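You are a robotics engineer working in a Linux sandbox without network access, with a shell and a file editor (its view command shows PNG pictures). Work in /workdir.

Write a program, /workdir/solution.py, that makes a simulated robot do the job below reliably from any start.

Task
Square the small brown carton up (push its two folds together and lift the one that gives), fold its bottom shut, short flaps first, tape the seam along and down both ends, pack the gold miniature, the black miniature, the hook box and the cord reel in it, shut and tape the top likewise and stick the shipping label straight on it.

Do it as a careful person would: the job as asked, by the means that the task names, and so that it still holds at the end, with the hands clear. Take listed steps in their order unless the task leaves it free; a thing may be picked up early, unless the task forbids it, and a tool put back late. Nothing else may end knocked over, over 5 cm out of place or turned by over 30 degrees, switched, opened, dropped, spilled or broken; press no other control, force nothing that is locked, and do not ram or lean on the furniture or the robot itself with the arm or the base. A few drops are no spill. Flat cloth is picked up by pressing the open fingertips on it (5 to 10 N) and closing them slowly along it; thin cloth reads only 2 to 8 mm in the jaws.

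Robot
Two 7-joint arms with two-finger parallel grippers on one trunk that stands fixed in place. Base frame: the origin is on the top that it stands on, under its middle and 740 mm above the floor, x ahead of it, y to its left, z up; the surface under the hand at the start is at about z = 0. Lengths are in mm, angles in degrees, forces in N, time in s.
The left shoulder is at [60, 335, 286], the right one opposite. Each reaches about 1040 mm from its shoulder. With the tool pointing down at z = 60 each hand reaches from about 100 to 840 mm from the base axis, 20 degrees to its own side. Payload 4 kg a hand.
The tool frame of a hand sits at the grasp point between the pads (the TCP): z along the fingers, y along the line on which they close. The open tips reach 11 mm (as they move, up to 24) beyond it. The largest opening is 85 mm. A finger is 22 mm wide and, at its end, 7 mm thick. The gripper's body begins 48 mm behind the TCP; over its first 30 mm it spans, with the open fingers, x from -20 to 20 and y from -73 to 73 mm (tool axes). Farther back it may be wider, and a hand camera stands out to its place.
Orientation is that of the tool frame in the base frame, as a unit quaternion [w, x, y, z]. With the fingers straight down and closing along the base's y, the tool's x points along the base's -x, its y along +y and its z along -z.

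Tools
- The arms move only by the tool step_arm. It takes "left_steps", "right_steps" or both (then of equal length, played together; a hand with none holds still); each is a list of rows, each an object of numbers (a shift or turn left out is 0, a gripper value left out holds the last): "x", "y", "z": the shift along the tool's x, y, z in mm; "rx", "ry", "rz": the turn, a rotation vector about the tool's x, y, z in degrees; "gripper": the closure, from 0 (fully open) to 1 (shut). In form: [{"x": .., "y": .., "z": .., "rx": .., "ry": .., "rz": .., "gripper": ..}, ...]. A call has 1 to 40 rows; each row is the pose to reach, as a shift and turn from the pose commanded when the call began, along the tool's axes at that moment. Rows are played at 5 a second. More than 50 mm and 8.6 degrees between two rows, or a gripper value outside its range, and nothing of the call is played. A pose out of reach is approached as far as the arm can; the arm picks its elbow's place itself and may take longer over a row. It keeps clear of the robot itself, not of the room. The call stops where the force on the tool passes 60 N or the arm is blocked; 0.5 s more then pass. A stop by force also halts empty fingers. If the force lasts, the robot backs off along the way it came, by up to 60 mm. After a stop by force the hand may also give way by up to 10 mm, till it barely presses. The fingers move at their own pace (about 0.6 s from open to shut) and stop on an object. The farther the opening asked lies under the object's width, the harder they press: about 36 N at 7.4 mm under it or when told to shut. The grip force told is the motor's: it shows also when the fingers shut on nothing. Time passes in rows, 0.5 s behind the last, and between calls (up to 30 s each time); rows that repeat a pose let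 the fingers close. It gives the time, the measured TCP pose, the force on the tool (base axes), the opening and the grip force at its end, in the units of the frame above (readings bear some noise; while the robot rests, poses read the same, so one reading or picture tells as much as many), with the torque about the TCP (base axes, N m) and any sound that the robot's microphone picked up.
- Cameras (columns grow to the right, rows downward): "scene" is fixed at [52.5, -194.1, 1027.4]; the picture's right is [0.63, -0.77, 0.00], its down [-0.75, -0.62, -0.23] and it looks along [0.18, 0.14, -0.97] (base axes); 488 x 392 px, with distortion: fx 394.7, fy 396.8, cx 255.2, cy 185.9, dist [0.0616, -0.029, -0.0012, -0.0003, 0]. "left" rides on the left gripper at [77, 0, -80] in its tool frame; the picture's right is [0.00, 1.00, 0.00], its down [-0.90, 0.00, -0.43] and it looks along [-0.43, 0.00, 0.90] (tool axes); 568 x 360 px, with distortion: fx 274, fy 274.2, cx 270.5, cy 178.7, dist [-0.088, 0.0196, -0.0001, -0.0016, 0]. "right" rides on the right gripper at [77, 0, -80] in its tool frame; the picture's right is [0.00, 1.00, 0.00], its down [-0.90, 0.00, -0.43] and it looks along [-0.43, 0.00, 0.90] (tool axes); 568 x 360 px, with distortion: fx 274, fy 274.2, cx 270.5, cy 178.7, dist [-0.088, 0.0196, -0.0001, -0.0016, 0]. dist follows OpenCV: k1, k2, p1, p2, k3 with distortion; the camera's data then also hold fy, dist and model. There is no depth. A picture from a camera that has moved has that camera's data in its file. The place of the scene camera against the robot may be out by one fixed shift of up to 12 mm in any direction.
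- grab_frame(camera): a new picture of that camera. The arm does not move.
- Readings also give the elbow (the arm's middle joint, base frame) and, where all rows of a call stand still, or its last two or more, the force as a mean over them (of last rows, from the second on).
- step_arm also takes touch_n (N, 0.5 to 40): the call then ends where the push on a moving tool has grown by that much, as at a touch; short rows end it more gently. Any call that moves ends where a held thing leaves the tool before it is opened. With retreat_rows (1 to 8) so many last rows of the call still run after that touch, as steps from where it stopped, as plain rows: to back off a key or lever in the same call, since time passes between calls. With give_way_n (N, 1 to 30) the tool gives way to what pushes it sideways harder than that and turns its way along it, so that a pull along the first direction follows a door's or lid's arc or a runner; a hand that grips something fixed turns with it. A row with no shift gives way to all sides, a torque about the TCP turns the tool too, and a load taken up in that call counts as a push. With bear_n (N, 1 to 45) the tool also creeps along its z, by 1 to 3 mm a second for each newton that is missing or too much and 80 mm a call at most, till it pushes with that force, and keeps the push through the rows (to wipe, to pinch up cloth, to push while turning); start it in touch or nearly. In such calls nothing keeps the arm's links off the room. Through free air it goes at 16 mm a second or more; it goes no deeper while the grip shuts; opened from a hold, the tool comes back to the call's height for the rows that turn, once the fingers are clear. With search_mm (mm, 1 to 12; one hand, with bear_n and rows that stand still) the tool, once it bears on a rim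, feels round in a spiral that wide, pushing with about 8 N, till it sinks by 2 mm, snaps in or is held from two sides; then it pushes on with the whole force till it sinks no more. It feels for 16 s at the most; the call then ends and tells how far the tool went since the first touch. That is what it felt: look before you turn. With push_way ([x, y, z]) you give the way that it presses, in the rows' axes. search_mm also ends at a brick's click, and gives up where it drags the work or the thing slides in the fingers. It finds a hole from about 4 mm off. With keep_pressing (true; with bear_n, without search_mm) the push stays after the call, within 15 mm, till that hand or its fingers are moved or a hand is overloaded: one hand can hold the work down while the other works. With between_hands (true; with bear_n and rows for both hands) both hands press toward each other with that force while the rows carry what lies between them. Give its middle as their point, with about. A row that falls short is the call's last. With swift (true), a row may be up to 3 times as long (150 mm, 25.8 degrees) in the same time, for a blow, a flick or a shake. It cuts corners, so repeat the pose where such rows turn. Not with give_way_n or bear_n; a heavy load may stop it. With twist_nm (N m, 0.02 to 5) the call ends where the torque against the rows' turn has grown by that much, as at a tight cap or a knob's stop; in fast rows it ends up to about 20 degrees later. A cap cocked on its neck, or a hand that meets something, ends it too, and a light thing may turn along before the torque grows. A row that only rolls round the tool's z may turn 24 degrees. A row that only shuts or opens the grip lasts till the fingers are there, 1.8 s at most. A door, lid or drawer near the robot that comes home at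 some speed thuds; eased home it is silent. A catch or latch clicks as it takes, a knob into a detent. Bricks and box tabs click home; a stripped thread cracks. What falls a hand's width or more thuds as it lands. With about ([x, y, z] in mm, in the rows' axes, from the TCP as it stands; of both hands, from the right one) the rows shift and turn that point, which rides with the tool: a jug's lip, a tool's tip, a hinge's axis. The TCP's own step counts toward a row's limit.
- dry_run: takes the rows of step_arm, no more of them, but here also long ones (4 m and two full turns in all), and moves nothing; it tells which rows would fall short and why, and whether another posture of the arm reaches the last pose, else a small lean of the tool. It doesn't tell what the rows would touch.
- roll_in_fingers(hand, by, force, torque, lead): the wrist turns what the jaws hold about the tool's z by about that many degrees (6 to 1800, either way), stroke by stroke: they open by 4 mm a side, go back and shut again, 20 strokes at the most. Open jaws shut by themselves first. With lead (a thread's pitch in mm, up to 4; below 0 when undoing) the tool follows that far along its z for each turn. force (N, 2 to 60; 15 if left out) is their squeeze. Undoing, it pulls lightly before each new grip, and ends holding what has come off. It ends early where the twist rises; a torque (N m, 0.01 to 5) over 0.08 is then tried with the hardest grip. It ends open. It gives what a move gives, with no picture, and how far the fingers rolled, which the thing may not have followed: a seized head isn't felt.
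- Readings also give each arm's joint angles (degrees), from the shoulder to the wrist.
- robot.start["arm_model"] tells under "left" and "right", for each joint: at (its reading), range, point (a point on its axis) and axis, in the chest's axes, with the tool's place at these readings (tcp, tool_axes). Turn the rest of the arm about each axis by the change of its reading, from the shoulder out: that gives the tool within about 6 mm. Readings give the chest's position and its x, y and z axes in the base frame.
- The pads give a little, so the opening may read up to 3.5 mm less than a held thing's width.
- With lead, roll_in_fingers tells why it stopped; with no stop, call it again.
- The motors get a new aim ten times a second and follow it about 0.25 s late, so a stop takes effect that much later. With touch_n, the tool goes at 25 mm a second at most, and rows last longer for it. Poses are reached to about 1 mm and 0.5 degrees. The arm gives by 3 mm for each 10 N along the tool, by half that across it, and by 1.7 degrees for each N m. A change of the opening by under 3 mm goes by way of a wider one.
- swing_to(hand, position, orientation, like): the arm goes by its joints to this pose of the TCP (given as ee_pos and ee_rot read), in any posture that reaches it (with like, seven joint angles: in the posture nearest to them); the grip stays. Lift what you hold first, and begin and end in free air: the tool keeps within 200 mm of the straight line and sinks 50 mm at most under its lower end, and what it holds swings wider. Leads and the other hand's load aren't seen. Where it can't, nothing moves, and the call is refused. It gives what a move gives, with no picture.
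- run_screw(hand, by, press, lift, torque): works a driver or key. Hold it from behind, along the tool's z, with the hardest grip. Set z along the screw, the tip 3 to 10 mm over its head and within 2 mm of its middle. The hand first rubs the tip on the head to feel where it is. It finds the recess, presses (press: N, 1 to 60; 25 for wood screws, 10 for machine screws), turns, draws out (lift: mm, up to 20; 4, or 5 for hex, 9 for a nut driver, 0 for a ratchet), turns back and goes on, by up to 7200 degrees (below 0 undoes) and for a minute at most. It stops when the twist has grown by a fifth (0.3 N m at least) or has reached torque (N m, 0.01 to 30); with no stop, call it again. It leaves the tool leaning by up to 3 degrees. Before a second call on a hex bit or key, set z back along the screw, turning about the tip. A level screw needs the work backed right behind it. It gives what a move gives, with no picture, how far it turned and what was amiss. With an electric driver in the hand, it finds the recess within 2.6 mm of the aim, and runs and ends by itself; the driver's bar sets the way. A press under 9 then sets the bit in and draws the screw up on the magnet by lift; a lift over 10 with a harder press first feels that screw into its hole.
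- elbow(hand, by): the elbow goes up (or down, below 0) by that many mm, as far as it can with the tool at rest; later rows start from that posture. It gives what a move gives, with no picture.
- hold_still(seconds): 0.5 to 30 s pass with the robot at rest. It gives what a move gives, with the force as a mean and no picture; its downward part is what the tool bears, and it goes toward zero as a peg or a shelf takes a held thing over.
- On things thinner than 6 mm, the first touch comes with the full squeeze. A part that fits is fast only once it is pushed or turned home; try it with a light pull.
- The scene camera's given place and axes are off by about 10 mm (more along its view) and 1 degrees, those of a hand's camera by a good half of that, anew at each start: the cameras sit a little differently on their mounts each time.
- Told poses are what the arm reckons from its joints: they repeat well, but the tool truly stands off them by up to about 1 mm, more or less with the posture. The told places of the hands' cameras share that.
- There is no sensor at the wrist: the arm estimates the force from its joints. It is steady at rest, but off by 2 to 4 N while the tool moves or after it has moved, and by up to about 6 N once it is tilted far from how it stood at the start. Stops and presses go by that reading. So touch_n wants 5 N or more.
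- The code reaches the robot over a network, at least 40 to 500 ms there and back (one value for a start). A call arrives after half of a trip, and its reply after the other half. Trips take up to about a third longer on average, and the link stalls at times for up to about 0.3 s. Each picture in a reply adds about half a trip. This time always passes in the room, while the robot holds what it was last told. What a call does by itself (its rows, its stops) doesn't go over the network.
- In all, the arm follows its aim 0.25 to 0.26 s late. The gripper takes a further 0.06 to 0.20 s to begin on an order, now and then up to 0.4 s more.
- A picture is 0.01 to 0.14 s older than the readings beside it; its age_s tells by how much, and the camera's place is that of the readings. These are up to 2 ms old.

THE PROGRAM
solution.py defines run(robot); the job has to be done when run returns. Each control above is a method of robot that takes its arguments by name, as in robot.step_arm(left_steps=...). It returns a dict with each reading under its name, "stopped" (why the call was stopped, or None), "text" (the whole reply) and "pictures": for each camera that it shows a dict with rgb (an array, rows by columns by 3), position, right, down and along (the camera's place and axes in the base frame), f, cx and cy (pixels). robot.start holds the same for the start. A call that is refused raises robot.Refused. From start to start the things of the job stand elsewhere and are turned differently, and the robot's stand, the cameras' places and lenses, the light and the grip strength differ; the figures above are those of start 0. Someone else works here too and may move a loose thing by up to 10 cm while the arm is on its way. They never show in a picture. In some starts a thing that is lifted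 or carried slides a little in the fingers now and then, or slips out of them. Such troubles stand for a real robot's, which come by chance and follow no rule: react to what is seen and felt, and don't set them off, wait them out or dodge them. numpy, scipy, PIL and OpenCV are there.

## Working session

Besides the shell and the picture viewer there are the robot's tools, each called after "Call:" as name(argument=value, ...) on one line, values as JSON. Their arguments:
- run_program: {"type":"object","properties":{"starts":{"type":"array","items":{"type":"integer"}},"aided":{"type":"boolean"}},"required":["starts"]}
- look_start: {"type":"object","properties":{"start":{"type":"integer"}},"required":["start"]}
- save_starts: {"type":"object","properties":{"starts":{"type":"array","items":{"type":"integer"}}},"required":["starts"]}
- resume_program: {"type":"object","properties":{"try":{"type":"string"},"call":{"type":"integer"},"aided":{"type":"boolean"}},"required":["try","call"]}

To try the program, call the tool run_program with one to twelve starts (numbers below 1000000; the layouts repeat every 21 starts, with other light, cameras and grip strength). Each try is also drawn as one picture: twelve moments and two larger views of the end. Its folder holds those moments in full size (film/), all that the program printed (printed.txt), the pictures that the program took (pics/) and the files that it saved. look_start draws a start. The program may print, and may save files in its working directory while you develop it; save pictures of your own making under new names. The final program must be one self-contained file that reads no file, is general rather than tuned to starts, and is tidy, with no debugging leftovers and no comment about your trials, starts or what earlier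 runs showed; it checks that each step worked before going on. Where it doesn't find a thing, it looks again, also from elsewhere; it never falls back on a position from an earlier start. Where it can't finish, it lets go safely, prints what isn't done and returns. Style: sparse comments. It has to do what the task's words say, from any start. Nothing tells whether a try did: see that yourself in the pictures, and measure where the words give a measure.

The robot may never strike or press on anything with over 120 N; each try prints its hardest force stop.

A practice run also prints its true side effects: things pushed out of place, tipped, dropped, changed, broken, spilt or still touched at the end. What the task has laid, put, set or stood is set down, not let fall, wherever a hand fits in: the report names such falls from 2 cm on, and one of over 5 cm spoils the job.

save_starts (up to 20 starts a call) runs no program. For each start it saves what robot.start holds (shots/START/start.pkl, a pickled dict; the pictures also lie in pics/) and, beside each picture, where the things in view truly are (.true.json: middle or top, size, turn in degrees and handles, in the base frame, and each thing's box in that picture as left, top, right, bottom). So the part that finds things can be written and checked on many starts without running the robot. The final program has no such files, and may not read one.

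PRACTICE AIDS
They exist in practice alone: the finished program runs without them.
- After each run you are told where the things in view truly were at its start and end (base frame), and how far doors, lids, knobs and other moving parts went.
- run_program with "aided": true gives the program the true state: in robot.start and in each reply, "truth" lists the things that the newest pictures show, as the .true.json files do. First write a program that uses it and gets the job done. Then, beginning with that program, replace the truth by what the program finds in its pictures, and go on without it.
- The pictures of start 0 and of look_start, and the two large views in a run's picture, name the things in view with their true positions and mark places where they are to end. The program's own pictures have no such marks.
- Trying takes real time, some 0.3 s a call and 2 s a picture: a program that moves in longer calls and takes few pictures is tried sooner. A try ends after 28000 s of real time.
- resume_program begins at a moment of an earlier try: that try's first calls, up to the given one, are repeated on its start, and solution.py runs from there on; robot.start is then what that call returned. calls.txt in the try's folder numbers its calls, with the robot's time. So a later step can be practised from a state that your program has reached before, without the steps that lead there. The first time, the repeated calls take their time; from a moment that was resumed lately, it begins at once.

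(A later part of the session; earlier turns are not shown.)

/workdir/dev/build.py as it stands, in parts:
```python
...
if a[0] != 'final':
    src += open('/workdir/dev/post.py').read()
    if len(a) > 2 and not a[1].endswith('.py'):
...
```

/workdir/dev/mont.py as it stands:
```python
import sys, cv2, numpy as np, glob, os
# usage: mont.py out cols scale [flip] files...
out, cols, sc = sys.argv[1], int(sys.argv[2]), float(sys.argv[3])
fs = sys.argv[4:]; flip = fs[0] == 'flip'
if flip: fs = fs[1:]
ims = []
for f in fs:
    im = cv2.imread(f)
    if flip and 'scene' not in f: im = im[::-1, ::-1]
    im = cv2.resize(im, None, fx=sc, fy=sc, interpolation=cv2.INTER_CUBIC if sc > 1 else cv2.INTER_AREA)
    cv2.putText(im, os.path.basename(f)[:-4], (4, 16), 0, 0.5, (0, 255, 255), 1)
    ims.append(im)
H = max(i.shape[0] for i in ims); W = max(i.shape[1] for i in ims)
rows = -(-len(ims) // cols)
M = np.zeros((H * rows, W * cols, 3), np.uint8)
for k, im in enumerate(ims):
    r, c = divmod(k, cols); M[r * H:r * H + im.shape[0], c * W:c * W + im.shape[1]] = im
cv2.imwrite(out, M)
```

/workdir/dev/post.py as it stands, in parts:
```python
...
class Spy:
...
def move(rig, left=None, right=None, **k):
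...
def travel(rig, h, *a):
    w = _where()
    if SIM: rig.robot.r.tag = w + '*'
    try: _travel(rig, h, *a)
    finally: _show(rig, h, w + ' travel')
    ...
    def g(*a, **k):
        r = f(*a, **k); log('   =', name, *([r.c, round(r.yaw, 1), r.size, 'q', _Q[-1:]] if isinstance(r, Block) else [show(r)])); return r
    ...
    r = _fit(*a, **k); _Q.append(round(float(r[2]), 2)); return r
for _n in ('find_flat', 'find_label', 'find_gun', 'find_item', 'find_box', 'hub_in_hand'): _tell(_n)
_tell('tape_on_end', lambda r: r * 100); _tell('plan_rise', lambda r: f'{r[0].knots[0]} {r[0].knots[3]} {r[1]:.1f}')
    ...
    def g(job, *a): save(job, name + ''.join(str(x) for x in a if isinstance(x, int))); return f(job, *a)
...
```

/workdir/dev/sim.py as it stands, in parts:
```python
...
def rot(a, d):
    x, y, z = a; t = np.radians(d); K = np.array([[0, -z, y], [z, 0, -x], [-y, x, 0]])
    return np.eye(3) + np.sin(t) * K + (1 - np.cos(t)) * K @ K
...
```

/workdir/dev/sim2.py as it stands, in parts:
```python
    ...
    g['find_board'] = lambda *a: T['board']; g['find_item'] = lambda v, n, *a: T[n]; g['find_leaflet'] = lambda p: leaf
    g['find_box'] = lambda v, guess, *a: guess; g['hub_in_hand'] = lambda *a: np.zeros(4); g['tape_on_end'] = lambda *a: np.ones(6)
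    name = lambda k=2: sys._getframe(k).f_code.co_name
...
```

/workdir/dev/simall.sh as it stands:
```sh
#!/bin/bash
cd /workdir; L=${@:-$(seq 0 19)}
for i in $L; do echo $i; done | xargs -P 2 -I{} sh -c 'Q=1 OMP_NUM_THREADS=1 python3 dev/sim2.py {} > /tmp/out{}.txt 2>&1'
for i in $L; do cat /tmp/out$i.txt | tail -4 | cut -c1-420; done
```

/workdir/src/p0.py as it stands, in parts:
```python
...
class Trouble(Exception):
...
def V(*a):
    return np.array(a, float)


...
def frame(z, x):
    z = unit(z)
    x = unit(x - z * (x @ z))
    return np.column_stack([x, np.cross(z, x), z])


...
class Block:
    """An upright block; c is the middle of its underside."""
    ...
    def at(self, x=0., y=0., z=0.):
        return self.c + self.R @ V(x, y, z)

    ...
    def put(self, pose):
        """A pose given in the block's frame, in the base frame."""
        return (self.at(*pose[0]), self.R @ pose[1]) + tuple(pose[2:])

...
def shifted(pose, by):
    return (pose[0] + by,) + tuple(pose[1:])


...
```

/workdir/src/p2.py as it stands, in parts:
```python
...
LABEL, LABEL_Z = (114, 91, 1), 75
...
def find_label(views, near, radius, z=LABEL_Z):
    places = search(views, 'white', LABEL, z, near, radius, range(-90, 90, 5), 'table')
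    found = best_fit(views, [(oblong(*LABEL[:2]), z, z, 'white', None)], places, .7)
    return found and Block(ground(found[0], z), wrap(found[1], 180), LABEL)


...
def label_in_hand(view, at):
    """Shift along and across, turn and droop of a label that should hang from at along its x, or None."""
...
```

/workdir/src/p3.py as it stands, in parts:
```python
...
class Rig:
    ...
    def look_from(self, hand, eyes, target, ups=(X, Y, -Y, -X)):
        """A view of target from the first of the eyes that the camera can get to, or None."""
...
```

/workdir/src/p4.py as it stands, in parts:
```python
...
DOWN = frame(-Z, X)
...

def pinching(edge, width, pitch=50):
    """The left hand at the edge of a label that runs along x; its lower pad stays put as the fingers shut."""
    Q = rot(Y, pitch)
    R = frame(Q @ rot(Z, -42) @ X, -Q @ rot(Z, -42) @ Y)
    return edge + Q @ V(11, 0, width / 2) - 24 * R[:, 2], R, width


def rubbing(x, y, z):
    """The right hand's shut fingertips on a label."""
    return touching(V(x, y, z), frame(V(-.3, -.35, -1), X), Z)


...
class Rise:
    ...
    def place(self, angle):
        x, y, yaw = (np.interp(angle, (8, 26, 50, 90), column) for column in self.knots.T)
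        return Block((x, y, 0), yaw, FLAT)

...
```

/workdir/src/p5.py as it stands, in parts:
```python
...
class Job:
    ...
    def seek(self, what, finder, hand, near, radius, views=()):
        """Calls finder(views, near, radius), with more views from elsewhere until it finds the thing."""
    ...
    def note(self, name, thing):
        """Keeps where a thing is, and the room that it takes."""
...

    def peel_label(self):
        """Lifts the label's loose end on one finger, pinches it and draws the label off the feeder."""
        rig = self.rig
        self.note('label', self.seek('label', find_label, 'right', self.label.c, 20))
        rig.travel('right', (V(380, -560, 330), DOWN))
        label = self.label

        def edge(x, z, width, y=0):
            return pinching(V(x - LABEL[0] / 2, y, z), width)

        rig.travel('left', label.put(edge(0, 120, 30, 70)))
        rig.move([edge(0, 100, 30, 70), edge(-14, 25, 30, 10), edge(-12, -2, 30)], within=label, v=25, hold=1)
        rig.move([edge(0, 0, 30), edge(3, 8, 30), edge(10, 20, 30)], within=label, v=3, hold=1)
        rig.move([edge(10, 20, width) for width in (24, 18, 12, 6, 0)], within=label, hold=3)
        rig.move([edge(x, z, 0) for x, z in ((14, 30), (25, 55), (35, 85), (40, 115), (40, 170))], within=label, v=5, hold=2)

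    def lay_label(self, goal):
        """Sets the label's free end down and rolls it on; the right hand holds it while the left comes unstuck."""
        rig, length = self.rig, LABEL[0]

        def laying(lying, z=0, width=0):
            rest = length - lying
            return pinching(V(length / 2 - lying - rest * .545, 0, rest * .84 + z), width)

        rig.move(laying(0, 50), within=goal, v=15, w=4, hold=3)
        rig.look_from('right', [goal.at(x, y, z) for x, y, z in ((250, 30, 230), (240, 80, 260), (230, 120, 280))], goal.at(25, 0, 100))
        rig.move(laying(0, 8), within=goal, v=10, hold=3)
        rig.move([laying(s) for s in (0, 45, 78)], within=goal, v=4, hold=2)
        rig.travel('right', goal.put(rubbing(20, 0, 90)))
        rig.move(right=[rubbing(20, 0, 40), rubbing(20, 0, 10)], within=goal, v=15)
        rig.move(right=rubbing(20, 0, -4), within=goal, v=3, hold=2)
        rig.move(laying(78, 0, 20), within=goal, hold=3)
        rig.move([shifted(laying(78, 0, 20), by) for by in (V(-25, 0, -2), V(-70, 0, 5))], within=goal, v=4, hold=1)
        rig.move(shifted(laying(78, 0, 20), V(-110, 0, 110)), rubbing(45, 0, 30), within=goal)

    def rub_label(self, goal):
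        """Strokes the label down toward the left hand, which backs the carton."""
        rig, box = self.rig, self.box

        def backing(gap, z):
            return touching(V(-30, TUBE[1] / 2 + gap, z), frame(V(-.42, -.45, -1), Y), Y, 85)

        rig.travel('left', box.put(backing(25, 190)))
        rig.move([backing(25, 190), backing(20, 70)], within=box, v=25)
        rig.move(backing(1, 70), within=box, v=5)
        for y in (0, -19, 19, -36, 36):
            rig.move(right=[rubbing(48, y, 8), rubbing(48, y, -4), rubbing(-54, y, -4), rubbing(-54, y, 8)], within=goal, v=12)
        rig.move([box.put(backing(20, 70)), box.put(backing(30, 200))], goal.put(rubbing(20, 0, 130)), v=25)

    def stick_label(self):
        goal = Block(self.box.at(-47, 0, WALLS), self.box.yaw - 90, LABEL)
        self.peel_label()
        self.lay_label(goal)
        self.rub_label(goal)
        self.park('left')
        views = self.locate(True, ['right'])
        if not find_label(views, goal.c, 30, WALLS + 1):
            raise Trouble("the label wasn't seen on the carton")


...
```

```bash
cd /workdir; python3 - <<'E'
s=open('src/p4.py').read()
s=s.replace('''def pinching(edge, width, pitch=50):
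    """The left hand at the edge of a label that runs along x; its lower pad stays put as the fingers shut."""
    Q = rot(Y, pitch)
    R = frame(Q @ rot(Z, -42) @ X, -Q @ rot(Z, -42) @ Y)
    return edge + Q @ V(11, 0, width / 2) - 24 * R[:, 2], R, width
''','''def pinching(edge, width, slide=(0, 0, 0)):
    """The left hand at the edge of a label that runs along x; its lower pad stays put as the fingers shut.

    slide: the label's shifts and turn in the fingers."""
    Q = rot(Y, 50) @ rot(Z, -slide[2])
    R = frame(Q @ rot(Z, -42) @ X, -Q @ rot(Z, -42) @ Y)
    return edge + Q @ V(11 - slide[0], -slide[1], width / 2) - 24 * R[:, 2], R, width


def laying(lying, z=0.):
    """Where a label's held edge is when that much of its free end lies flat; from the middle of its place."""
    rest = LABEL[0] - lying
    return V(LABEL[0] / 2 - lying - rest * .545, 0, rest * .84 + z)
''')
open('src/p4.py','w').write(s)
s=open('src/p5.py').read()
a=s.index("    def peel_label(self):"); b=s.index("    def rub_label(self, goal):")
s=s[:a]+'''    def peel_label(self):
        """Lifts the label's loose end on one finger, pinches it and draws the label off the feeder."""
        rig, label = self.rig, self.label

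        def edge(x, z, width, y=0):
            return pinching(V(x - LABEL[0] / 2, y, z), width)

        rig.travel('right', (V(380, -560, 330), DOWN))
        rig.travel('left', label.put(edge(0, 120, 30, 70)))
        rig.move([edge(0, 100, 30, 70), edge(-14, 25, 30, 10), edge(-12, -2, 30)], within=label, v=25, hold=1)
        rig.move([edge(0, 0, 30), edge(3, 8, 30), edge(10, 20, 30)], within=label, v=3, hold=1)
        rig.move([edge(10, 20, width) for width in (24, 18, 12, 6, 0)], within=label, hold=3)
        rig.move([edge(x, z, 0) for x, z in ((14, 30), (25, 55), (35, 85), (40, 115), (40, 170))], within=label, v=5, hold=2)

    def fetch_label(self, goal):
        """Brings the label over its place and returns how it has slid in the fingers."""
        rig = self.rig
        self.note('label', self.seek('label', find_label, 'right', self.label.c, 20))
        for _ in range(3):
            self.peel_label()
            rig.move(pinching(laying(0, 50), 0), within=goal, v=15, w=4, hold=3)
            for eye in ((250, 30, 230), (240, 90, 270), (200, 130, 310)):
                view = rig.look_from('right', [goal.at(*eye)], goal.at(25, 0, 100))
                slide = view and label_in_hand(view, Block(goal.at(*laying(0, 50)), goal.yaw, LABEL))
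                if slide is not None:
                    return slide[:3] + 5 * X
            view = rig.look_from('right', [self.label.c + V(x, -120, 300) for x in (0, 60)], self.label.c)
            left_behind = view and find_label([view], self.label.c, 30)
            if not left_behind:
                return np.zeros(3)
            self.note('label', left_behind)
        raise Trouble("the label didn't come off the feeder")

    def lay_label(self, goal, slide):
        """Sets the label's free end down and rolls it on; the right hand holds it while the left comes unstuck."""
        rig = self.rig
        rig.move(pinching(laying(0, 8), 0, slide), within=goal, v=10, w=3, hold=3)
        rig.move([pinching(laying(lying), 0, slide) for lying in (0, 45, 78)], within=goal, v=4, hold=2)
        rig.travel('right', goal.put(rubbing(20, 0, 90)))
        rig.move(right=[rubbing(20, 0, 40), rubbing(20, 0, 10)], within=goal, v=15)
        rig.move(right=rubbing(20, 0, -4), within=goal, v=3, hold=2)
        loose = pinching(laying(78), 20, slide)
        rig.move(loose, within=goal, hold=3)
        rig.move([shifted(loose, by) for by in (V(-25, 0, -2), V(-70, 0, 5))], within=goal, v=4, hold=1)
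        rig.move(shifted(loose, V(-110, 0, 110)), rubbing(45, 0, 30), within=goal)

'''+s[b:]
s=s.replace('''        self.peel_label()
        self.lay_label(goal)
''','''        self.lay_label(goal, self.fetch_label(goal))
''')
open('src/p5.py','w').write(s)
s=open('dev/post.py').read()
s=s.replace("'hub_in_hand')","'hub_in_hand', 'label_in_hand')")
open('dev/post.py','w').write(s)
s=open('dev/sim2.py').read()
s=s.replace("g['hub_in_hand'] = ","g['hub_in_hand'] = g['label_in_hand'] = ")
open('dev/sim2.py','w').write(s)
E
python3 dev/build.py dev; time bash dev/simall.sh
```

```text
0 969s cpu 29  [141.6 -147.8 -10.4] [193.8 -130.2 -25.] 11.1 hover_over_flat*1155*:r.self=-2 fold_long_flaps1326:arms camera/knuckle=4 tape1419:r.q6=6 park*1035*:r.q6=6 turn_over1449:r.q4=4 turn_over1454:r.elbow/rwall=2 fold_long_flaps1324:l.forearm/mast=6
1 971s cpu 15  [151.9 -150.4 -7.7] [194.2 -124.7 -28.2] 14.0 hover_over_flat*1155*:r.self=5 fold_long_flaps1326:arms camera/knuckle=4 tape1419:r.q6=5 park*1035*:r.q6=5 turn_over1449:r.q4=5 turn_over1454:r.elbow/rwall=0 rub_label1611:r.q4=6
2 941s cpu 18  [153.3 -122.3 -12.7] [204.1 -133.4 -18.6] 12.6 hover_over_flat*1155*:r.self=-7 fold_long_flaps1326:arms camera/knuckle=4 tape1419:r.q6=6 park*1035*:r.q6=6 turn_over1449:r.q4=5 turn_over1454:r.elbow/rwall=6
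TROUBLE neither hand can get at the hook box
3 544s cpu 22  [116.4 -187.3 -2.5] [192.8 -157.8 -16.6] 5.5 stand1244:l.knuckle/gold miniature=1 fold_long_flaps1326:arms camera/knuckle=4 tape1419:r.q6=5 park*1035*:r.q6=5 turn_over1454:r.elbow/rwall=3
TROUBLE neither hand can get at the hook box
4 548s cpu 21  [149.7 -179. 1.3] [186.6 -154.4 -18.7] 8.9 fold_long_flaps1326:arms camera/knuckle=4 tape1419:r.q6=5 park*1035*:r.q6=5
5 949s cpu 23  [161.1 -154.1 -9.1] [199.2 -161.1 -35.1] 10.5 fold_long_flaps1326:arms camera/knuckle=4 tape1419:r.q6=5 park*1035*:r.q6=5
6 954s cpu 18  [144.5 -211. -12.9] [193.6 -147.8 -29.6] 14.5 fold_long_flaps1326:arms camera/knuckle=4 tape1419:r.q6=5 park*1035*:r.q6=5 turn_over1449:r.q4=6 turn_over1454:r.elbow/rwall=-0 rub_label1611:r.q4=5
7 956s cpu 25  [189.7 -152.6 -17.1] [183.9 -177.2 -18.9] 3.0 fold_long_flaps1326:arms camera/knuckle=4 tape1419:r.q6=5 park*1035*:r.q6=5
8 968s cpu 14  [146.1 -153. -9.3] [190. -140.7 -24.5] 14.8 hover_over_flat*1155*:r.self=5 fold_long_flaps1326:arms camera/knuckle=4 tape1419:r.q6=5 park*1035*:r.q6=5
9 935s cpu 14  [146.1 -153. -9.3] [190. -140.7 -24.5] 14.8 hover_over_flat*1155*:r.self=5 fold_long_flaps1326:arms camera/knuckle=4 tape1419:r.q6=5 park*1035*:r.q6=5
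10 943s cpu 14  [141.3 -187.8 -11.9] [214.6 -181.6 -25.9] 14.1 fold_long_flaps1326:arms camera/knuckle=4 tape1419:r.q6=5 park*1035*:r.q6=5 turn_over1449:r.q4=6 turn_over1454:r.elbow/rwall=-0 rub_label1611:r.q4=5
TROUBLE a place is out of reach of the right hand
11 283s cpu 18  [179.7 -123.9 -16.3] [183.8 -153.2 -28.8] 3.0 hover_over_flat*1155*:r.self=-3 lift_fold1194:l.camera/gold miniature=3 stand1244:l.knuckle/gold miniature=1 fold_long_flaps1326:arms camera/knuckle=4
12 951s cpu 13  [146.1 -153. -9.3] [190. -140.7 -24.5] 14.8 hover_over_flat*1155*:r.self=5 fold_long_flaps1326:arms camera/knuckle=4 tape1419:r.q6=5 park*1035*:r.q6=5
13 950s cpu 20  [184.1 -152. -16.7] [192.5 -155.8 -26.2] 15.6 fold_long_flaps1326:arms camera/knuckle=4 tape1419:r.q6=5 park*1035*:r.q6=5
TROUBLE a place is out of reach of the right hand
14 289s cpu 15  [139.7 -127.3 -8.5] [230. -110.8 -11.2] 0.8 hover_over_flat*1155*:r.self=-10 square1221:r.knuckle/label=4 stand1243:l.knuckle/black miniature=1 fold_long_flaps1324:l.wrist/mast=2 fold_long_flaps1326:arms camera/knuckle=4
TROUBLE neither hand can get at the hook box
15 532s cpu 9  [126.5 -189.1 -5.8] [185. -155.1 -27.4] 12.5 fold_long_flaps1326:arms camera/knuckle=4 tape1419:r.q6=5 park*1035*:r.q6=5
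16 956s cpu 13  [146.1 -153. -9.3] [190. -140.7 -24.5] 14.8 hover_over_flat*1155*:r.self=5 fold_long_flaps1326:arms camera/knuckle=4 tape1419:r.q6=5 park*1035*:r.q6=5
17 962s cpu 14  [148.3 -143.3 -9.1] [193.8 -122.6 -31.5] 12.7 hover_over_flat*1155*:r.self=-2 fold_long_flaps1326:arms camera/knuckle=4 tape1419:r.q6=6 park*1035*:r.q6=6 turn_over1449:r.q4=5 turn_over1454:r.elbow/rwall=4
18 944s cpu 19  [180.2 -149.1 -14.4] [189.4 -162.3 -19.] 13.5 hover_over_flat*1155*:r.self=3 fold_long_flaps1326:arms camera/knuckle=4 tape1419:r.q6=5 park*1035*:r.q6=5
19 956s cpu 18  [161.3 -174.6 -12.4] [203.4 -122.8 -18.3] 14.8 fold_long_flaps1326:arms camera/knuckle=4 tape1419:r.q6=5 park*1035*:r.q6=5
real	3m5.764s
user	5m49.858s
sys	0m0.990s
```

Call:
run_program(starts=[0,1,5,6], aided=true)

```text
start 0: the program ran to its end; ended at 488 s after 173 calls; force stops 0; side effects: pressed on wallx- with the arm or base; picture: runs/062_start0/film.png
truly, at the start (base frame, mm): gold miniature middle [44.0, 195.0, 51.0], turned 89.0 degrees; small brown carton inside top [88.0, -98.0, 99.0], turned -98.0 degrees; black miniature middle [109.0, 194.0, 51.0], turned 89.0 degrees; hook box middle [257.0, 192.0, 24.0], turned 89.0 degrees; cord reel middle [178.0, 193.0, 30.0], turned 89.0 degrees; shipping label middle [312.0, -312.0, 75.0], turned -86.0 degrees; blue team shirt middle [654.0, 220.0, 31.0], its own corners (two of the hem, then the upper outer ends) [[686.0, 232.0, 9.0], [660.0, 238.0, 1.0], [596.0, 307.0, 1.0], [681.0, 121.0, 2.0]], the middle of its top edge [610.0, 204.0, 2.0], 21% lying open; carton leaflet middle [583.0, -138.0, 133.0], turned -88.0 degrees; label feeder middle [338.0, -310.0, 38.0], turned -86.0 degrees; order board middle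 [154.0, 194.0, 6.0], turned 89.0 degrees; small brown carton left top flap middle [228.0, -102.0, 9.0], turned to 0.0 degrees (shut 90.0, open 0.0); small brown carton front top flap middle [230.0, -117.0, 2.0], turned to 0.0 degrees (shut 90.0, open 0.0); small brown carton back top flap middle [205.0, -306.0, 12.0], turned to 0.0 degrees (shut 90.0, open 0.0)
truly, at the end (base frame, mm): small brown carton middle [322.0, -87.0, 147.0], turned 90.0 degrees; gold miniature middle [44.0, 195.0, 51.0], turned 89.0 degrees; small brown carton inside top [225.0, -87.0, 191.0], turned 90.0 degrees; black miniature middle [119.0, 223.0, 51.0], turned 105.0 degrees; hook box middle [257.0, 192.0, 24.0], turned 89.0 degrees; cord reel middle [178.0, 193.0, 30.0], turned 89.0 degrees; shipping label middle [312.0, -312.0, 75.0], turned -86.0 degrees; small brown carton left wall middle [225.0, -196.0, 147.0], turned to 88.0 degrees (shut 90.0, open 0.0); small brown carton right wall middle [225.0, 28.0, 147.0], turned to 88.0 degrees (shut 90.0, open 0.0); small brown carton left top flap middle [225.0, -196.0, 52.0], turned to 0.0 degrees (shut 90.0, open 0.0); small brown carton right top flap middle [225.0, 28.0, 52.0], turned to 0.4 degrees (shut 90.0, open 0.0); small brown carton left bottom flap middle [227.0, -148.0, 193.0], turned to 90.0 degrees (shut 90.0, open 0.0); small brown carton right bottom flap middle [224.0, -20.0, 193.0], turned to 90.0 degrees (shut 90.0, open 0.0); label feeder middle [338.0, -310.0, 38.0], turned -86.0 degrees; small brown carton front bottom flap middle [274.0, -87.0, 197.0], turned to 90.2 degrees (shut 90.0, open 0.0); small brown carton back bottom flap middle [176.0, -81.0, 197.0], turned to 90.2 degrees (shut 90.0, open 0.0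)
truly, parts that move: small brown carton left top flap turns from 90 (shut) to 0 (open) degrees: 0 at the start, 0 to 0 on the way, 0 at the end; small brown carton front top flap turns from 90 (shut) to 0 (open) degrees: 0 at the start, -0.3 to 6.5 on the way, 1.8 at the end; small brown carton back top flap turns from 90 (shut) to 0 (open) degrees: 0 at the start, -0.5 to 4.8 on the way, -0.1 at the end; small brown carton back wall turns from 90 (shut) to 0 (open) degrees: 178 at the start, 45.5 to 178 on the way, 92 at the end; small brown carton back bottom flap turns from 90 (shut) to 0 (open) degrees: 0 at the start, -1.2 to 90.2 on the way, 90.2 at the end; small brown carton left wall turns from 90 (shut) to 0 (open) degrees: 2 at the start, 2 to 134.5 on the way, 88 at the end; small brown carton left bottom flap turns from 90 (shut) to 0 (open) degrees: 0 at the start, 0 to 94 on the way, 90 at the end; small brown carton right top flap turns from 90 (shut) to 0 (open) degrees: -0 at the start, -0 to 0.5 on the way, 0.4 at the end
TROUBLE the arm was stopped stopped in row 1 (right hand): the arm was blocked (upper arm on something outside); the commanded pose is now the measured one

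start 1: the program ran to its end; ended at 462 s after 172 calls; force stops 0; side effects: pressed on wallx- with the arm or base; picture: runs/062_start1/film.png
truly, at the start (base frame, mm): small brown carton middle [163.0, -64.0, 2.0], turned -99.0 degrees; gold miniature middle [495.0, 265.0, 51.0], turned -71.0 degrees; small brown carton inside top [119.0, -57.0, 99.0], turned -99.0 degrees; black miniature middle [433.0, 243.0, 51.0], turned -71.0 degrees; hook box middle [294.0, 194.0, 24.0], turned -71.0 degrees; cord reel middle [368.0, 220.0, 30.0], turned -71.0 degrees; shipping label middle [323.0, -316.0, 75.0], turned -99.0 degrees; carton leaflet middle [578.0, -120.0, 133.0], turned -85.0 degrees; label feeder middle [349.0, -320.0, 38.0], turned -99.0 degrees; small brown carton left top flap middle [260.0, -64.0, 9.0], turned to 0.0 degrees (shut 90.0, open 0.0); small brown carton front top flap middle [261.0, -80.0, 2.0], turned to 0.0 degrees (shut 90.0, open 0.0); small brown carton back top flap middle [231.0, -267.0, 12.0], turned to 0.0 degrees (shut 90.0, open 0.0); order board middle [391.0, 228.0, 6.0], turned -71.0 degrees; small brown carton left wall middle [166.0, -49.0, 9.0], turned to 2.0 degrees (shut 90.0, open 0.0); small brown carton back wall middle [133.0, -252.0, 12.0], turned to 178.0 degrees (shut 90.0, open 0.0)
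truly, at the end (base frame, mm): small brown carton middle [323.0, -97.0, 147.0], turned 89.0 degrees; gold miniature middle [495.0, 265.0, 51.0], turned -71.0 degrees; small brown carton inside top [227.0, -94.0, 191.0], turned 89.0 degrees; black miniature middle [433.0, 243.0, 51.0], turned -71.0 degrees; hook box middle [294.0, 194.0, 24.0], turned -71.0 degrees; shipping label middle [323.0, -316.0, 75.0], turned -99.0 degrees; small brown carton left wall middle [224.0, -203.0, 147.0], turned to 88.0 degrees (shut 90.0, open 0.0); small brown carton right wall middle [229.0, 21.0, 147.0], turned to 88.0 degrees (shut 90.0, open 0.0); small brown carton left top flap middle [224.0, -203.0, 52.0], turned to 0.1 degrees (shut 90.0, open 0.0); small brown carton right top flap middle [229.0, 20.0, 52.0], turned to 0.2 degrees (shut 90.0, open 0.0); small brown carton left bottom flap middle [227.0, -155.0, 193.0], turned to 90.0 degrees (shut 90.0, open 0.0); small brown carton right bottom flap middle [227.0, -28.0, 193.0], turned to 90.0 degrees (shut 90.0, open 0.0); small brown carton front bottom flap middle [275.0, -96.0, 197.0], turned to 90.2 degrees (shut 90.0, open 0.0); label feeder middle [349.0, -320.0, 38.0], turned -99.0 degrees; small brown carton back bottom flap middle [178.0, -87.0, 197.0], turned to 90.2 degrees (shut 90.0, open 0.0); small brown carton back wall middle [130.0, -86.0, 146.0], turned to 92.0 degrees (shut 90.0, open 0.0)
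truly, parts that move: small brown carton left top flap turns from 90 (shut) to 0 (open) degrees: 0 at the start, 0 to 0.1 on the way, 0.1 at the end; small brown carton front top flap turns from 90 (shut) to 0 (open) degrees: 0 at the start, -0.4 to 9.1 on the way, 1.1 at the end; small brown carton back top flap turns from 90 (shut) to 0 (open) degrees: 0 at the start, 0 to 10.4 on the way, 2.2 at the end; small brown carton left wall turns from 90 (shut) to 0 (open) degrees: 2 at the start, 2 to 134 on the way, 88 at the end; small brown carton back wall turns from 90 (shut) to 0 (open) degrees: 178 at the start, 46 to 178 on the way, 92 at the end; small brown carton back bottom flap turns from 90 (shut) to 0 (open) degrees: 0 at the start, -1 to 90.3 on the way, 90.2 at the end; small brown carton left bottom flap turns from 90 (shut) to 0 (open) degrees: 0 at the start, 0 to 94.5 on the way, 90 at the end; small brown carton front bottom flap turns from 90 (shut) to 0 (open) degrees: 0 at the start, -4.4 to 90.2 on the way, 90.2 at the end
TROUBLE the arm was stopped stopped in row 1 (right hand): the arm was blocked (upper arm on something outside); the commanded pose is now the measured one

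start 5: the program ran to its end; ended at 1038 s after 369 calls; force stops 0; side effects: none; picture: runs/062_start5/film.png
truly, at the start (base frame, mm): gold miniature middle [305.0, 116.0, 51.0], turned -150.0 degrees; small brown carton inside top [70.0, -71.0, 99.0], turned -90.0 degrees; black miniature middle [273.0, 173.0, 51.0], turned -150.0 degrees; hook box middle [200.0, 302.0, 24.0], turned -150.0 degrees; cord reel middle [239.0, 233.0, 30.0], turned -150.0 degrees; shipping label middle [339.0, -346.0, 75.0], turned -90.0 degrees; carton leaflet middle [540.0, -166.0, 133.0], turned -90.0 degrees; order board middle [251.0, 212.0, 6.0], turned -150.0 degrees; label feeder middle [365.0, -346.0, 38.0], turned -90.0 degrees; blue team shirt middle [654.0, 221.0, 31.0], its own corners (two of the hem, then the upper outer ends) [[686.0, 232.0, 9.0], [660.0, 239.0, 1.0], [596.0, 307.0, 1.0], [681.0, 121.0, 2.0]], the middle of its top edge [610.0, 204.0, 2.0], 21% lying open; small brown carton left top flap middle [210.0, -56.0, 9.0], turned to 0.0 degrees (shut 90.0, open 0.0); small brown carton front top flap middle [214.0, -71.0, 2.0], turned to 0.0 degrees (shut 90.0, open 0.0); small brown carton back top flap middle [214.0, -261.0, 12.0], turned to 0.0 degrees (shut 90.0, open 0.0)
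truly, at the end (base frame, mm): small brown carton middle [144.0, -94.0, 52.0], turned 86.0 degrees; shipping label middle [192.0, -95.0, 105.0], turned 176.0 degrees; small brown carton left top flap middle [234.0, -161.0, 99.0], turned to 89.8 degrees (shut 90.0, open 0.0); small brown carton left wall middle [233.0, -209.0, 52.0], turned to 88.0 degrees (shut 90.0, open 0.0); small brown carton back top flap middle [289.0, -98.0, 103.0], turned to 90.0 degrees (shut 90.0, open 0.0); small brown carton front top flap middle [192.0, -97.0, 103.0], turned to 90.1 degrees (shut 90.0, open 0.0); label feeder middle [365.0, -346.0, 38.0], turned -90.0 degrees; small brown carton back wall middle [337.0, -101.0, 52.0], turned to 92.0 degrees (shut 90.0, open 0.0); small brown carton right top flap middle [246.0, -34.0, 99.0], turned to 89.8 degrees (shut 90.0, open 0.0); carton leaflet middle [540.0, -166.0, 133.0], turned -90.0 degrees; red tape gun middle [133.0, -480.0, 29.0], turned 5.0 degrees; small brown carton right wall middle [248.0, 14.0, 52.0], turned to 88.0 degrees (shut 90.0, open 0.0); order board middle [251.0, 212.0, 6.0], turned -150.0 degrees
truly, parts that move: small brown carton left top flap turns from 90 (shut) to 0 (open) degrees: 0 at the start, 0 to 94.3 on the way, 89.8 at the end; small brown carton front top flap turns from 90 (shut) to 0 (open) degrees: 0 at the start, -0.6 to 90.3 on the way, 90.1 at the end; small brown carton back top flap turns from 90 (shut) to 0 (open) degrees: 0 at the start, -4.3 to 90.3 on the way, 90 at the end; small brown carton back wall turns from 90 (shut) to 0 (open) degrees: 178 at the start, 46.9 to 178 on the way, 92 at the end; small brown carton back bottom flap turns from 90 (shut) to 0 (open) degrees: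 0 at the start, -1.5 to 90.3 on the way, 90 at the end; small brown carton left wall turns from 90 (shut) to 0 (open) degrees: 2 at the start, 2 to 133.1 on the way, 88 at the end; small brown carton right top flap turns from 90 (shut) to 0 (open) degrees: -0 at the start, -1.4 to 94.9 on the way, 89.8 at the end; small brown carton right wall turns from 90 (shut) to 0 (open) degrees: 2 at the start, 2 to 133.1 on the way, 88 at the end

start 6: the program ran to its end; ended at 589 s after 232 calls; force stops 0; side effects: none; picture: runs/062_start6/film.png
truly, at the start (base frame, mm): gold miniature middle [355.0, 199.0, 51.0], turned -93.0 degrees; small brown carton inside top [103.0, -129.0, 99.0], turned -101.0 degrees; black miniature middle [290.0, 203.0, 51.0], turned -93.0 degrees; hook box middle [143.0, 211.0, 24.0], turned -93.0 degrees; cord reel middle [222.0, 207.0, 30.0], turned -93.0 degrees; shipping label middle [317.0, -354.0, 75.0], turned -102.0 degrees; carton leaflet middle [538.0, -243.0, 133.0], turned -94.0 degrees; blue team shirt middle [654.0, 170.0, 31.0], its own corners (two of the hem, then the upper outer ends) [[686.0, 182.0, 9.0], [660.0, 188.0, 1.0], [596.0, 257.0, 1.0], [681.0, 71.0, 2.0]], the middle of its top edge [610.0, 154.0, 2.0], 21% lying open; label feeder middle [342.0, -360.0, 38.0], turned -102.0 degrees; order board middle [246.0, 205.0, 6.0], turned -93.0 degrees; small brown carton left top flap middle [243.0, -140.0, 9.0], turned to 0.0 degrees (shut 90.0, open 0.0); small brown carton front top flap middle [244.0, -156.0, 2.0], turned to 0.0 degrees (shut 90.0, open 0.0); small brown carton back top flap middle [208.0, -342.0, 12.0], turned to 0.0 degrees (shut 90.0, open 0.0)
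truly, at the end (base frame, mm): small brown carton middle [125.0, -99.0, 52.0], turned 88.0 degrees; gold miniature middle [239.0, -141.0, 47.0], turned -91.0 degrees; black miniature middle [200.0, -144.0, 47.0], turned -92.0 degrees; hook box middle [143.0, 211.0, 24.0], turned -93.0 degrees; cord reel middle [222.0, 207.0, 30.0], turned -93.0 degrees; shipping label middle [317.0, -354.0, 75.0], turned -102.0 degrees; order board middle [246.0, 205.0, 6.0], turned -93.0 degrees; small brown carton right top flap middle [226.0, 12.0, 147.0], turned to 0.2 degrees (shut 90.0, open 0.0); small brown carton right wall middle [226.0, 12.0, 52.0], turned to 88.0 degrees (shut 90.0, open 0.0); small brown carton right bottom flap middle [226.0, -36.0, 6.0], turned to 89.9 degrees (shut 90.0, open 0.0); small brown carton front top flap middle [126.0, -100.0, 151.0], turned to 1.2 degrees (shut 90.0, open 0.0); small brown carton back top flap middle [318.0, -99.0, 151.0], turned to 1.2 degrees (shut 90.0, open 0.0); small brown carton front bottom flap middle [173.0, -101.0, 2.0], turned to 90.1 degrees (shut 90.0, open 0.0); small brown carton back wall middle [319.0, -99.0, 52.0], turned to 92.0 degrees (shut 90.0, open 0.0); small brown carton left bottom flap middle [218.0, -163.0, 6.0], turned to 89.8 degrees (shut 90.0, open 0.0); small brown carton left top flap middle [219.0, -211.0, 147.0], turned to 0.2 degrees (shut 90.0, open 0.0)
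truly, parts that move: small brown carton left top flap turns from 90 (shut) to 0 (open) degrees: 0 at the start, 0 to 0.2 on the way, 0.2 at the end; small brown carton front top flap turns from 90 (shut) to 0 (open) degrees: 0 at the start, -0.9 to 9.1 on the way, 1.2 at the end; small brown carton back top flap turns from 90 (shut) to 0 (open) degrees: 0 at the start, -1 to 5.7 on the way, 1.2 at the end; small brown carton back wall turns from 90 (shut) to 0 (open) degrees: 178 at the start, 47.8 to 178 on the way, 92 at the end; small brown carton left wall turns from 90 (shut) to 0 (open) degrees: 2 at the start, 2 to 132.2 on the way, 88 at the end; small brown carton back bottom flap turns from 90 (shut) to 0 (open) degrees: 0 at the start, 0 to 90.2 on the way, 90.1 at the end; small brown carton left bottom flap turns from 90 (shut) to 0 (open) degrees: 0 at the start, 0 to 94 on the way, 89.8 at the end; small brown carton front bottom flap turns from 90 (shut) to 0 (open) degrees: 0 at the start, -5.1 to 90.2 on the way, 90.1 at the end
TROUBLE the right hand fell short
```

```bash
cd /workdir; ls -l --time-style=full-iso runs/062*/solution.py runs/062*/log.txt | awk '{print $7,$9}'; for s in 0 1 6; do echo; tail -12 runs/062_start$s/log.txt | cut -c1-200; done; grep -n "black" runs/062_start0/log.txt | cut -c1-260 | head
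```

```text
21:04:30.889304601 runs/062_start0/log.txt
20:48:34.357801813 runs/062_start0/solution.py
21:03:20.534031406 runs/062_start1/log.txt
20:48:34.529686116 runs/062_start1/solution.py
21:22:13.977349440 runs/062_start5/log.txt
20:48:34.412851023 runs/062_start5/solution.py
21:06:54.317310651 runs/062_start6/log.txt
20:48:29.541958989 runs/062_start6/solution.py

= tape_on_end [10.5 14.1 16.5 19.4 22.8 21.9]
== 4 turn it over
168 470s turn_over:1445 travel l [231 75 239] d [-0.1 0.1 0.3] F [0 3 1] w 85.2 q [25 7 -2 121 -33 62 -102]
169 479s turn_over:1445 travel r [224 -238 235] d [-0.2 0. 0.1] F [-1 -1 -1] w 84.8 q [-49 24 0 142 -38 76 -10]
170 481s turn_over:1446 l [231 75 239] d [0.2 0.1 0.2] F [-1 6 0] w 0.0
170 481s turn_over:1446 r [224 -238 235] d [-0.2 0. 0.1] F [-1 0 -1] w 84.8
171 483s turn_over:1447 l [230 75 129] d [-0.5 0.5 0.1] F [0 4 0] w 0.0
171 483s turn_over:1447 r [224 -237 124] d [-0.2 0.6 -0.6] F [-1 -1 0] w 84.8
172 STOP stopped in row 1 (right hand): the arm was blocked (upper arm on something outside); the commanded pose is now ('l', [230.5, 74.9, 129.2], [-1.9, 3.1, -1.2]) ('r', [223.8, -237.3, 123.9], [-0
172 488s turn_over:1448 TOUCH l [230 75 129] d [0. 0. 0.] F [-2 3 -1] w 0.0
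172 488s turn_over:1448 TOUCH r [224 -237 124] d [0. 0. 0.] F [0 -1 0] w 84.8
TROUBLE the arm was stopped stopped in row 1 (right hand): the arm was blocked (upper arm on something outside); the commanded pose is now the measured one

= tape_on_end [27.2 27.2 28.8 29.3 30.5 30.7]
== 4 turn it over
167 443s turn_over:1445 travel l [236 67 238] d [-0.2 -0.1 -0.3] F [2 0 1] w 85.1 q [25 9 -3 120 -33 62 -102]
168 452s turn_over:1445 travel r [222 -245 235] d [-0. -0.1 -0.1] F [-2 -2 0] w 84.8 q [-52 24 0 142 -36 76 -9]
169 454s turn_over:1446 l [236 67 238] d [0.2 -0.2 -0.3] F [1 0 0] w 0.0
169 454s turn_over:1446 r [222 -245 235] d [0.1 -0.1 -0.1] F [-2 -2 0] w 84.8
170 456s turn_over:1447 l [236 67 129] d [0.2 0.2 0.2] F [2 -1 0] w 0.0
170 456s turn_over:1447 r [222 -244 124] d [-0.3 0.4 -0.3] F [-1 -1 0] w 84.8
171 STOP stopped in row 1 (right hand): the arm was blocked (upper arm on something outside); the commanded pose is now ('l', [235.9, 67.1, 128.5], [2.2, -1.2, -0.7]) ('r', [222.0, -243.9, 125.8], [-2
171 462s turn_over:1448 TOUCH l [236 67 128] d [0. 0. 0.] F [2 -1 -1] w 0.0
171 462s turn_over:1448 TOUCH r [222 -244 126] d [0. 0. 0.] F [-2 0 -1] w 84.8
TROUBLE the arm was stopped stopped in row 1 (right hand): the arm was blocked (upper arm on something outside); the commanded pose is now the measured one

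T W=88 bB=90 black miniature[199,-144,74]/-92/0 fB=90 in[222,-103,8]/88 lB=90
226 579s pack_one:1510 r [200 -145 79] d [-0.2 -0.4 0.3] F [0 1 0] w 24.0
T W=88 bB=90 black miniature[200,-144,48]/-92/0 fB=90 in[222,-103,8]/88 lB=90
227 580s pack_one:1514 r [200 -145 79] d [-0.2 -0.2 0.1] F [0 1 1] w 32.3
T W=88 bB=90 black miniature[200,-144,47]/-92/0 fB=90 gold miniature[241,-141,48]/-92/2 in[222,-103,8]/88 lB=90
228 582s pack_one:1515 r [210 -145 260] d [-0.1 -0.4 0.] F [0 0 -1] w 32.3
T W=88 bB=90 fB=90 gold miniature[239,-141,47]/-91/0 in[222,-103,8]/88 lB=90
230 587s pack_one:1490 travel r [144 212 290] d [-0.1 0.5 -0.5] F [0 -1 0] w 32.3 q [80 34 -3 62 2 84 5]
231 SHORT right hand out of reach, approached as far as the arm can: row 4 (row 4: the arm would meet the other arm; short by 27.0 mm and 0.0 degrees)
231 588s pack_one:1491 r [144 212 172] d [0. 0. 0.] F [-1 0 0] w 85.1
T bB=90 fB=90 in[222,-103,8]/88 lB=90
TROUBLE the right hand fell short
1:T black miniature[109,194,51]/89/0 carton leaflet[583,-138,133]/-88/0 cord reel[178,193,30]/89/0 gold miniature[44,195,51]/89/0 hook box[257,192,24]/89/0 in[88,-98,99]/-98 label feeder[338,-310,38]/-86/0 order board[154,194,6]/89/0 shipping label[312,-312,75
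46:note black miniature [107.8 194.9 11.] 89.0 [105. 24. 80.]
93:T W=53 black miniature[119,223,51]/105/0 body[385,60,87]/-135/50 in[301,39,149]/-135
```

```bash
cd /workdir; ls runs/062_start0/film runs/062_start0/pics | grep -v json | tr '\n' ' '; tail -5 runs/062_start0/calls.txt | cut -c1-300; cat runs/062_start0/printed.txt | cut -c1-300; python3 dev/mont.py m0.png 2 1.3 $(ls runs/062_start0/film/* | tail -2) $(ls runs/062_start0/pics/*scene.png | tail -1) $(ls runs/062_start1/pics/*scene.png | tail -1); grep -n "rwall" dev/sim.py
```

```text
runs/062_start0/film: 00_0s.png 01_34s.png 02_55s.png 03_99s.png 04_127s.png 05_151s.png 06_188s.png 07_225s.png 08_282s.png 09_360s.png 10_428s.png 11_488s.png  runs/062_start0/pics: 000_left.png 000_right.png 000_scene.png 006_left.png 008_left.png 013_left.png 015_left.png 019_right.png 023_right.png 029_right.png 031_right.png 035_right.png 043_left.png 044_right.png 051_left.png 053_right.png 059_left.png 060_right.png 109_left.png 113_right.png 139_right.png 141_right.png 148_right.png 153_right.png 162_right.png 199_left.png 202_right.png 204_right.png 211_scene.png 169 479.1 s swing_to
170 481.4 s step_arm
171 483.1 s step_arm
172 487.8 s step_arm
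173 488.0 s grab_frame
TROUBLE the arm was stopped stopped in row 1 (right hand): the arm was blocked (upper arm on something outside); the commanded pose is now the measured one
58:        s.obs = {'table': lambda P: P[:, 2], 'rwall': lambda P: P[:, 1] + 700, 'bwall': lambda P: 750 - P[:, 0],
```

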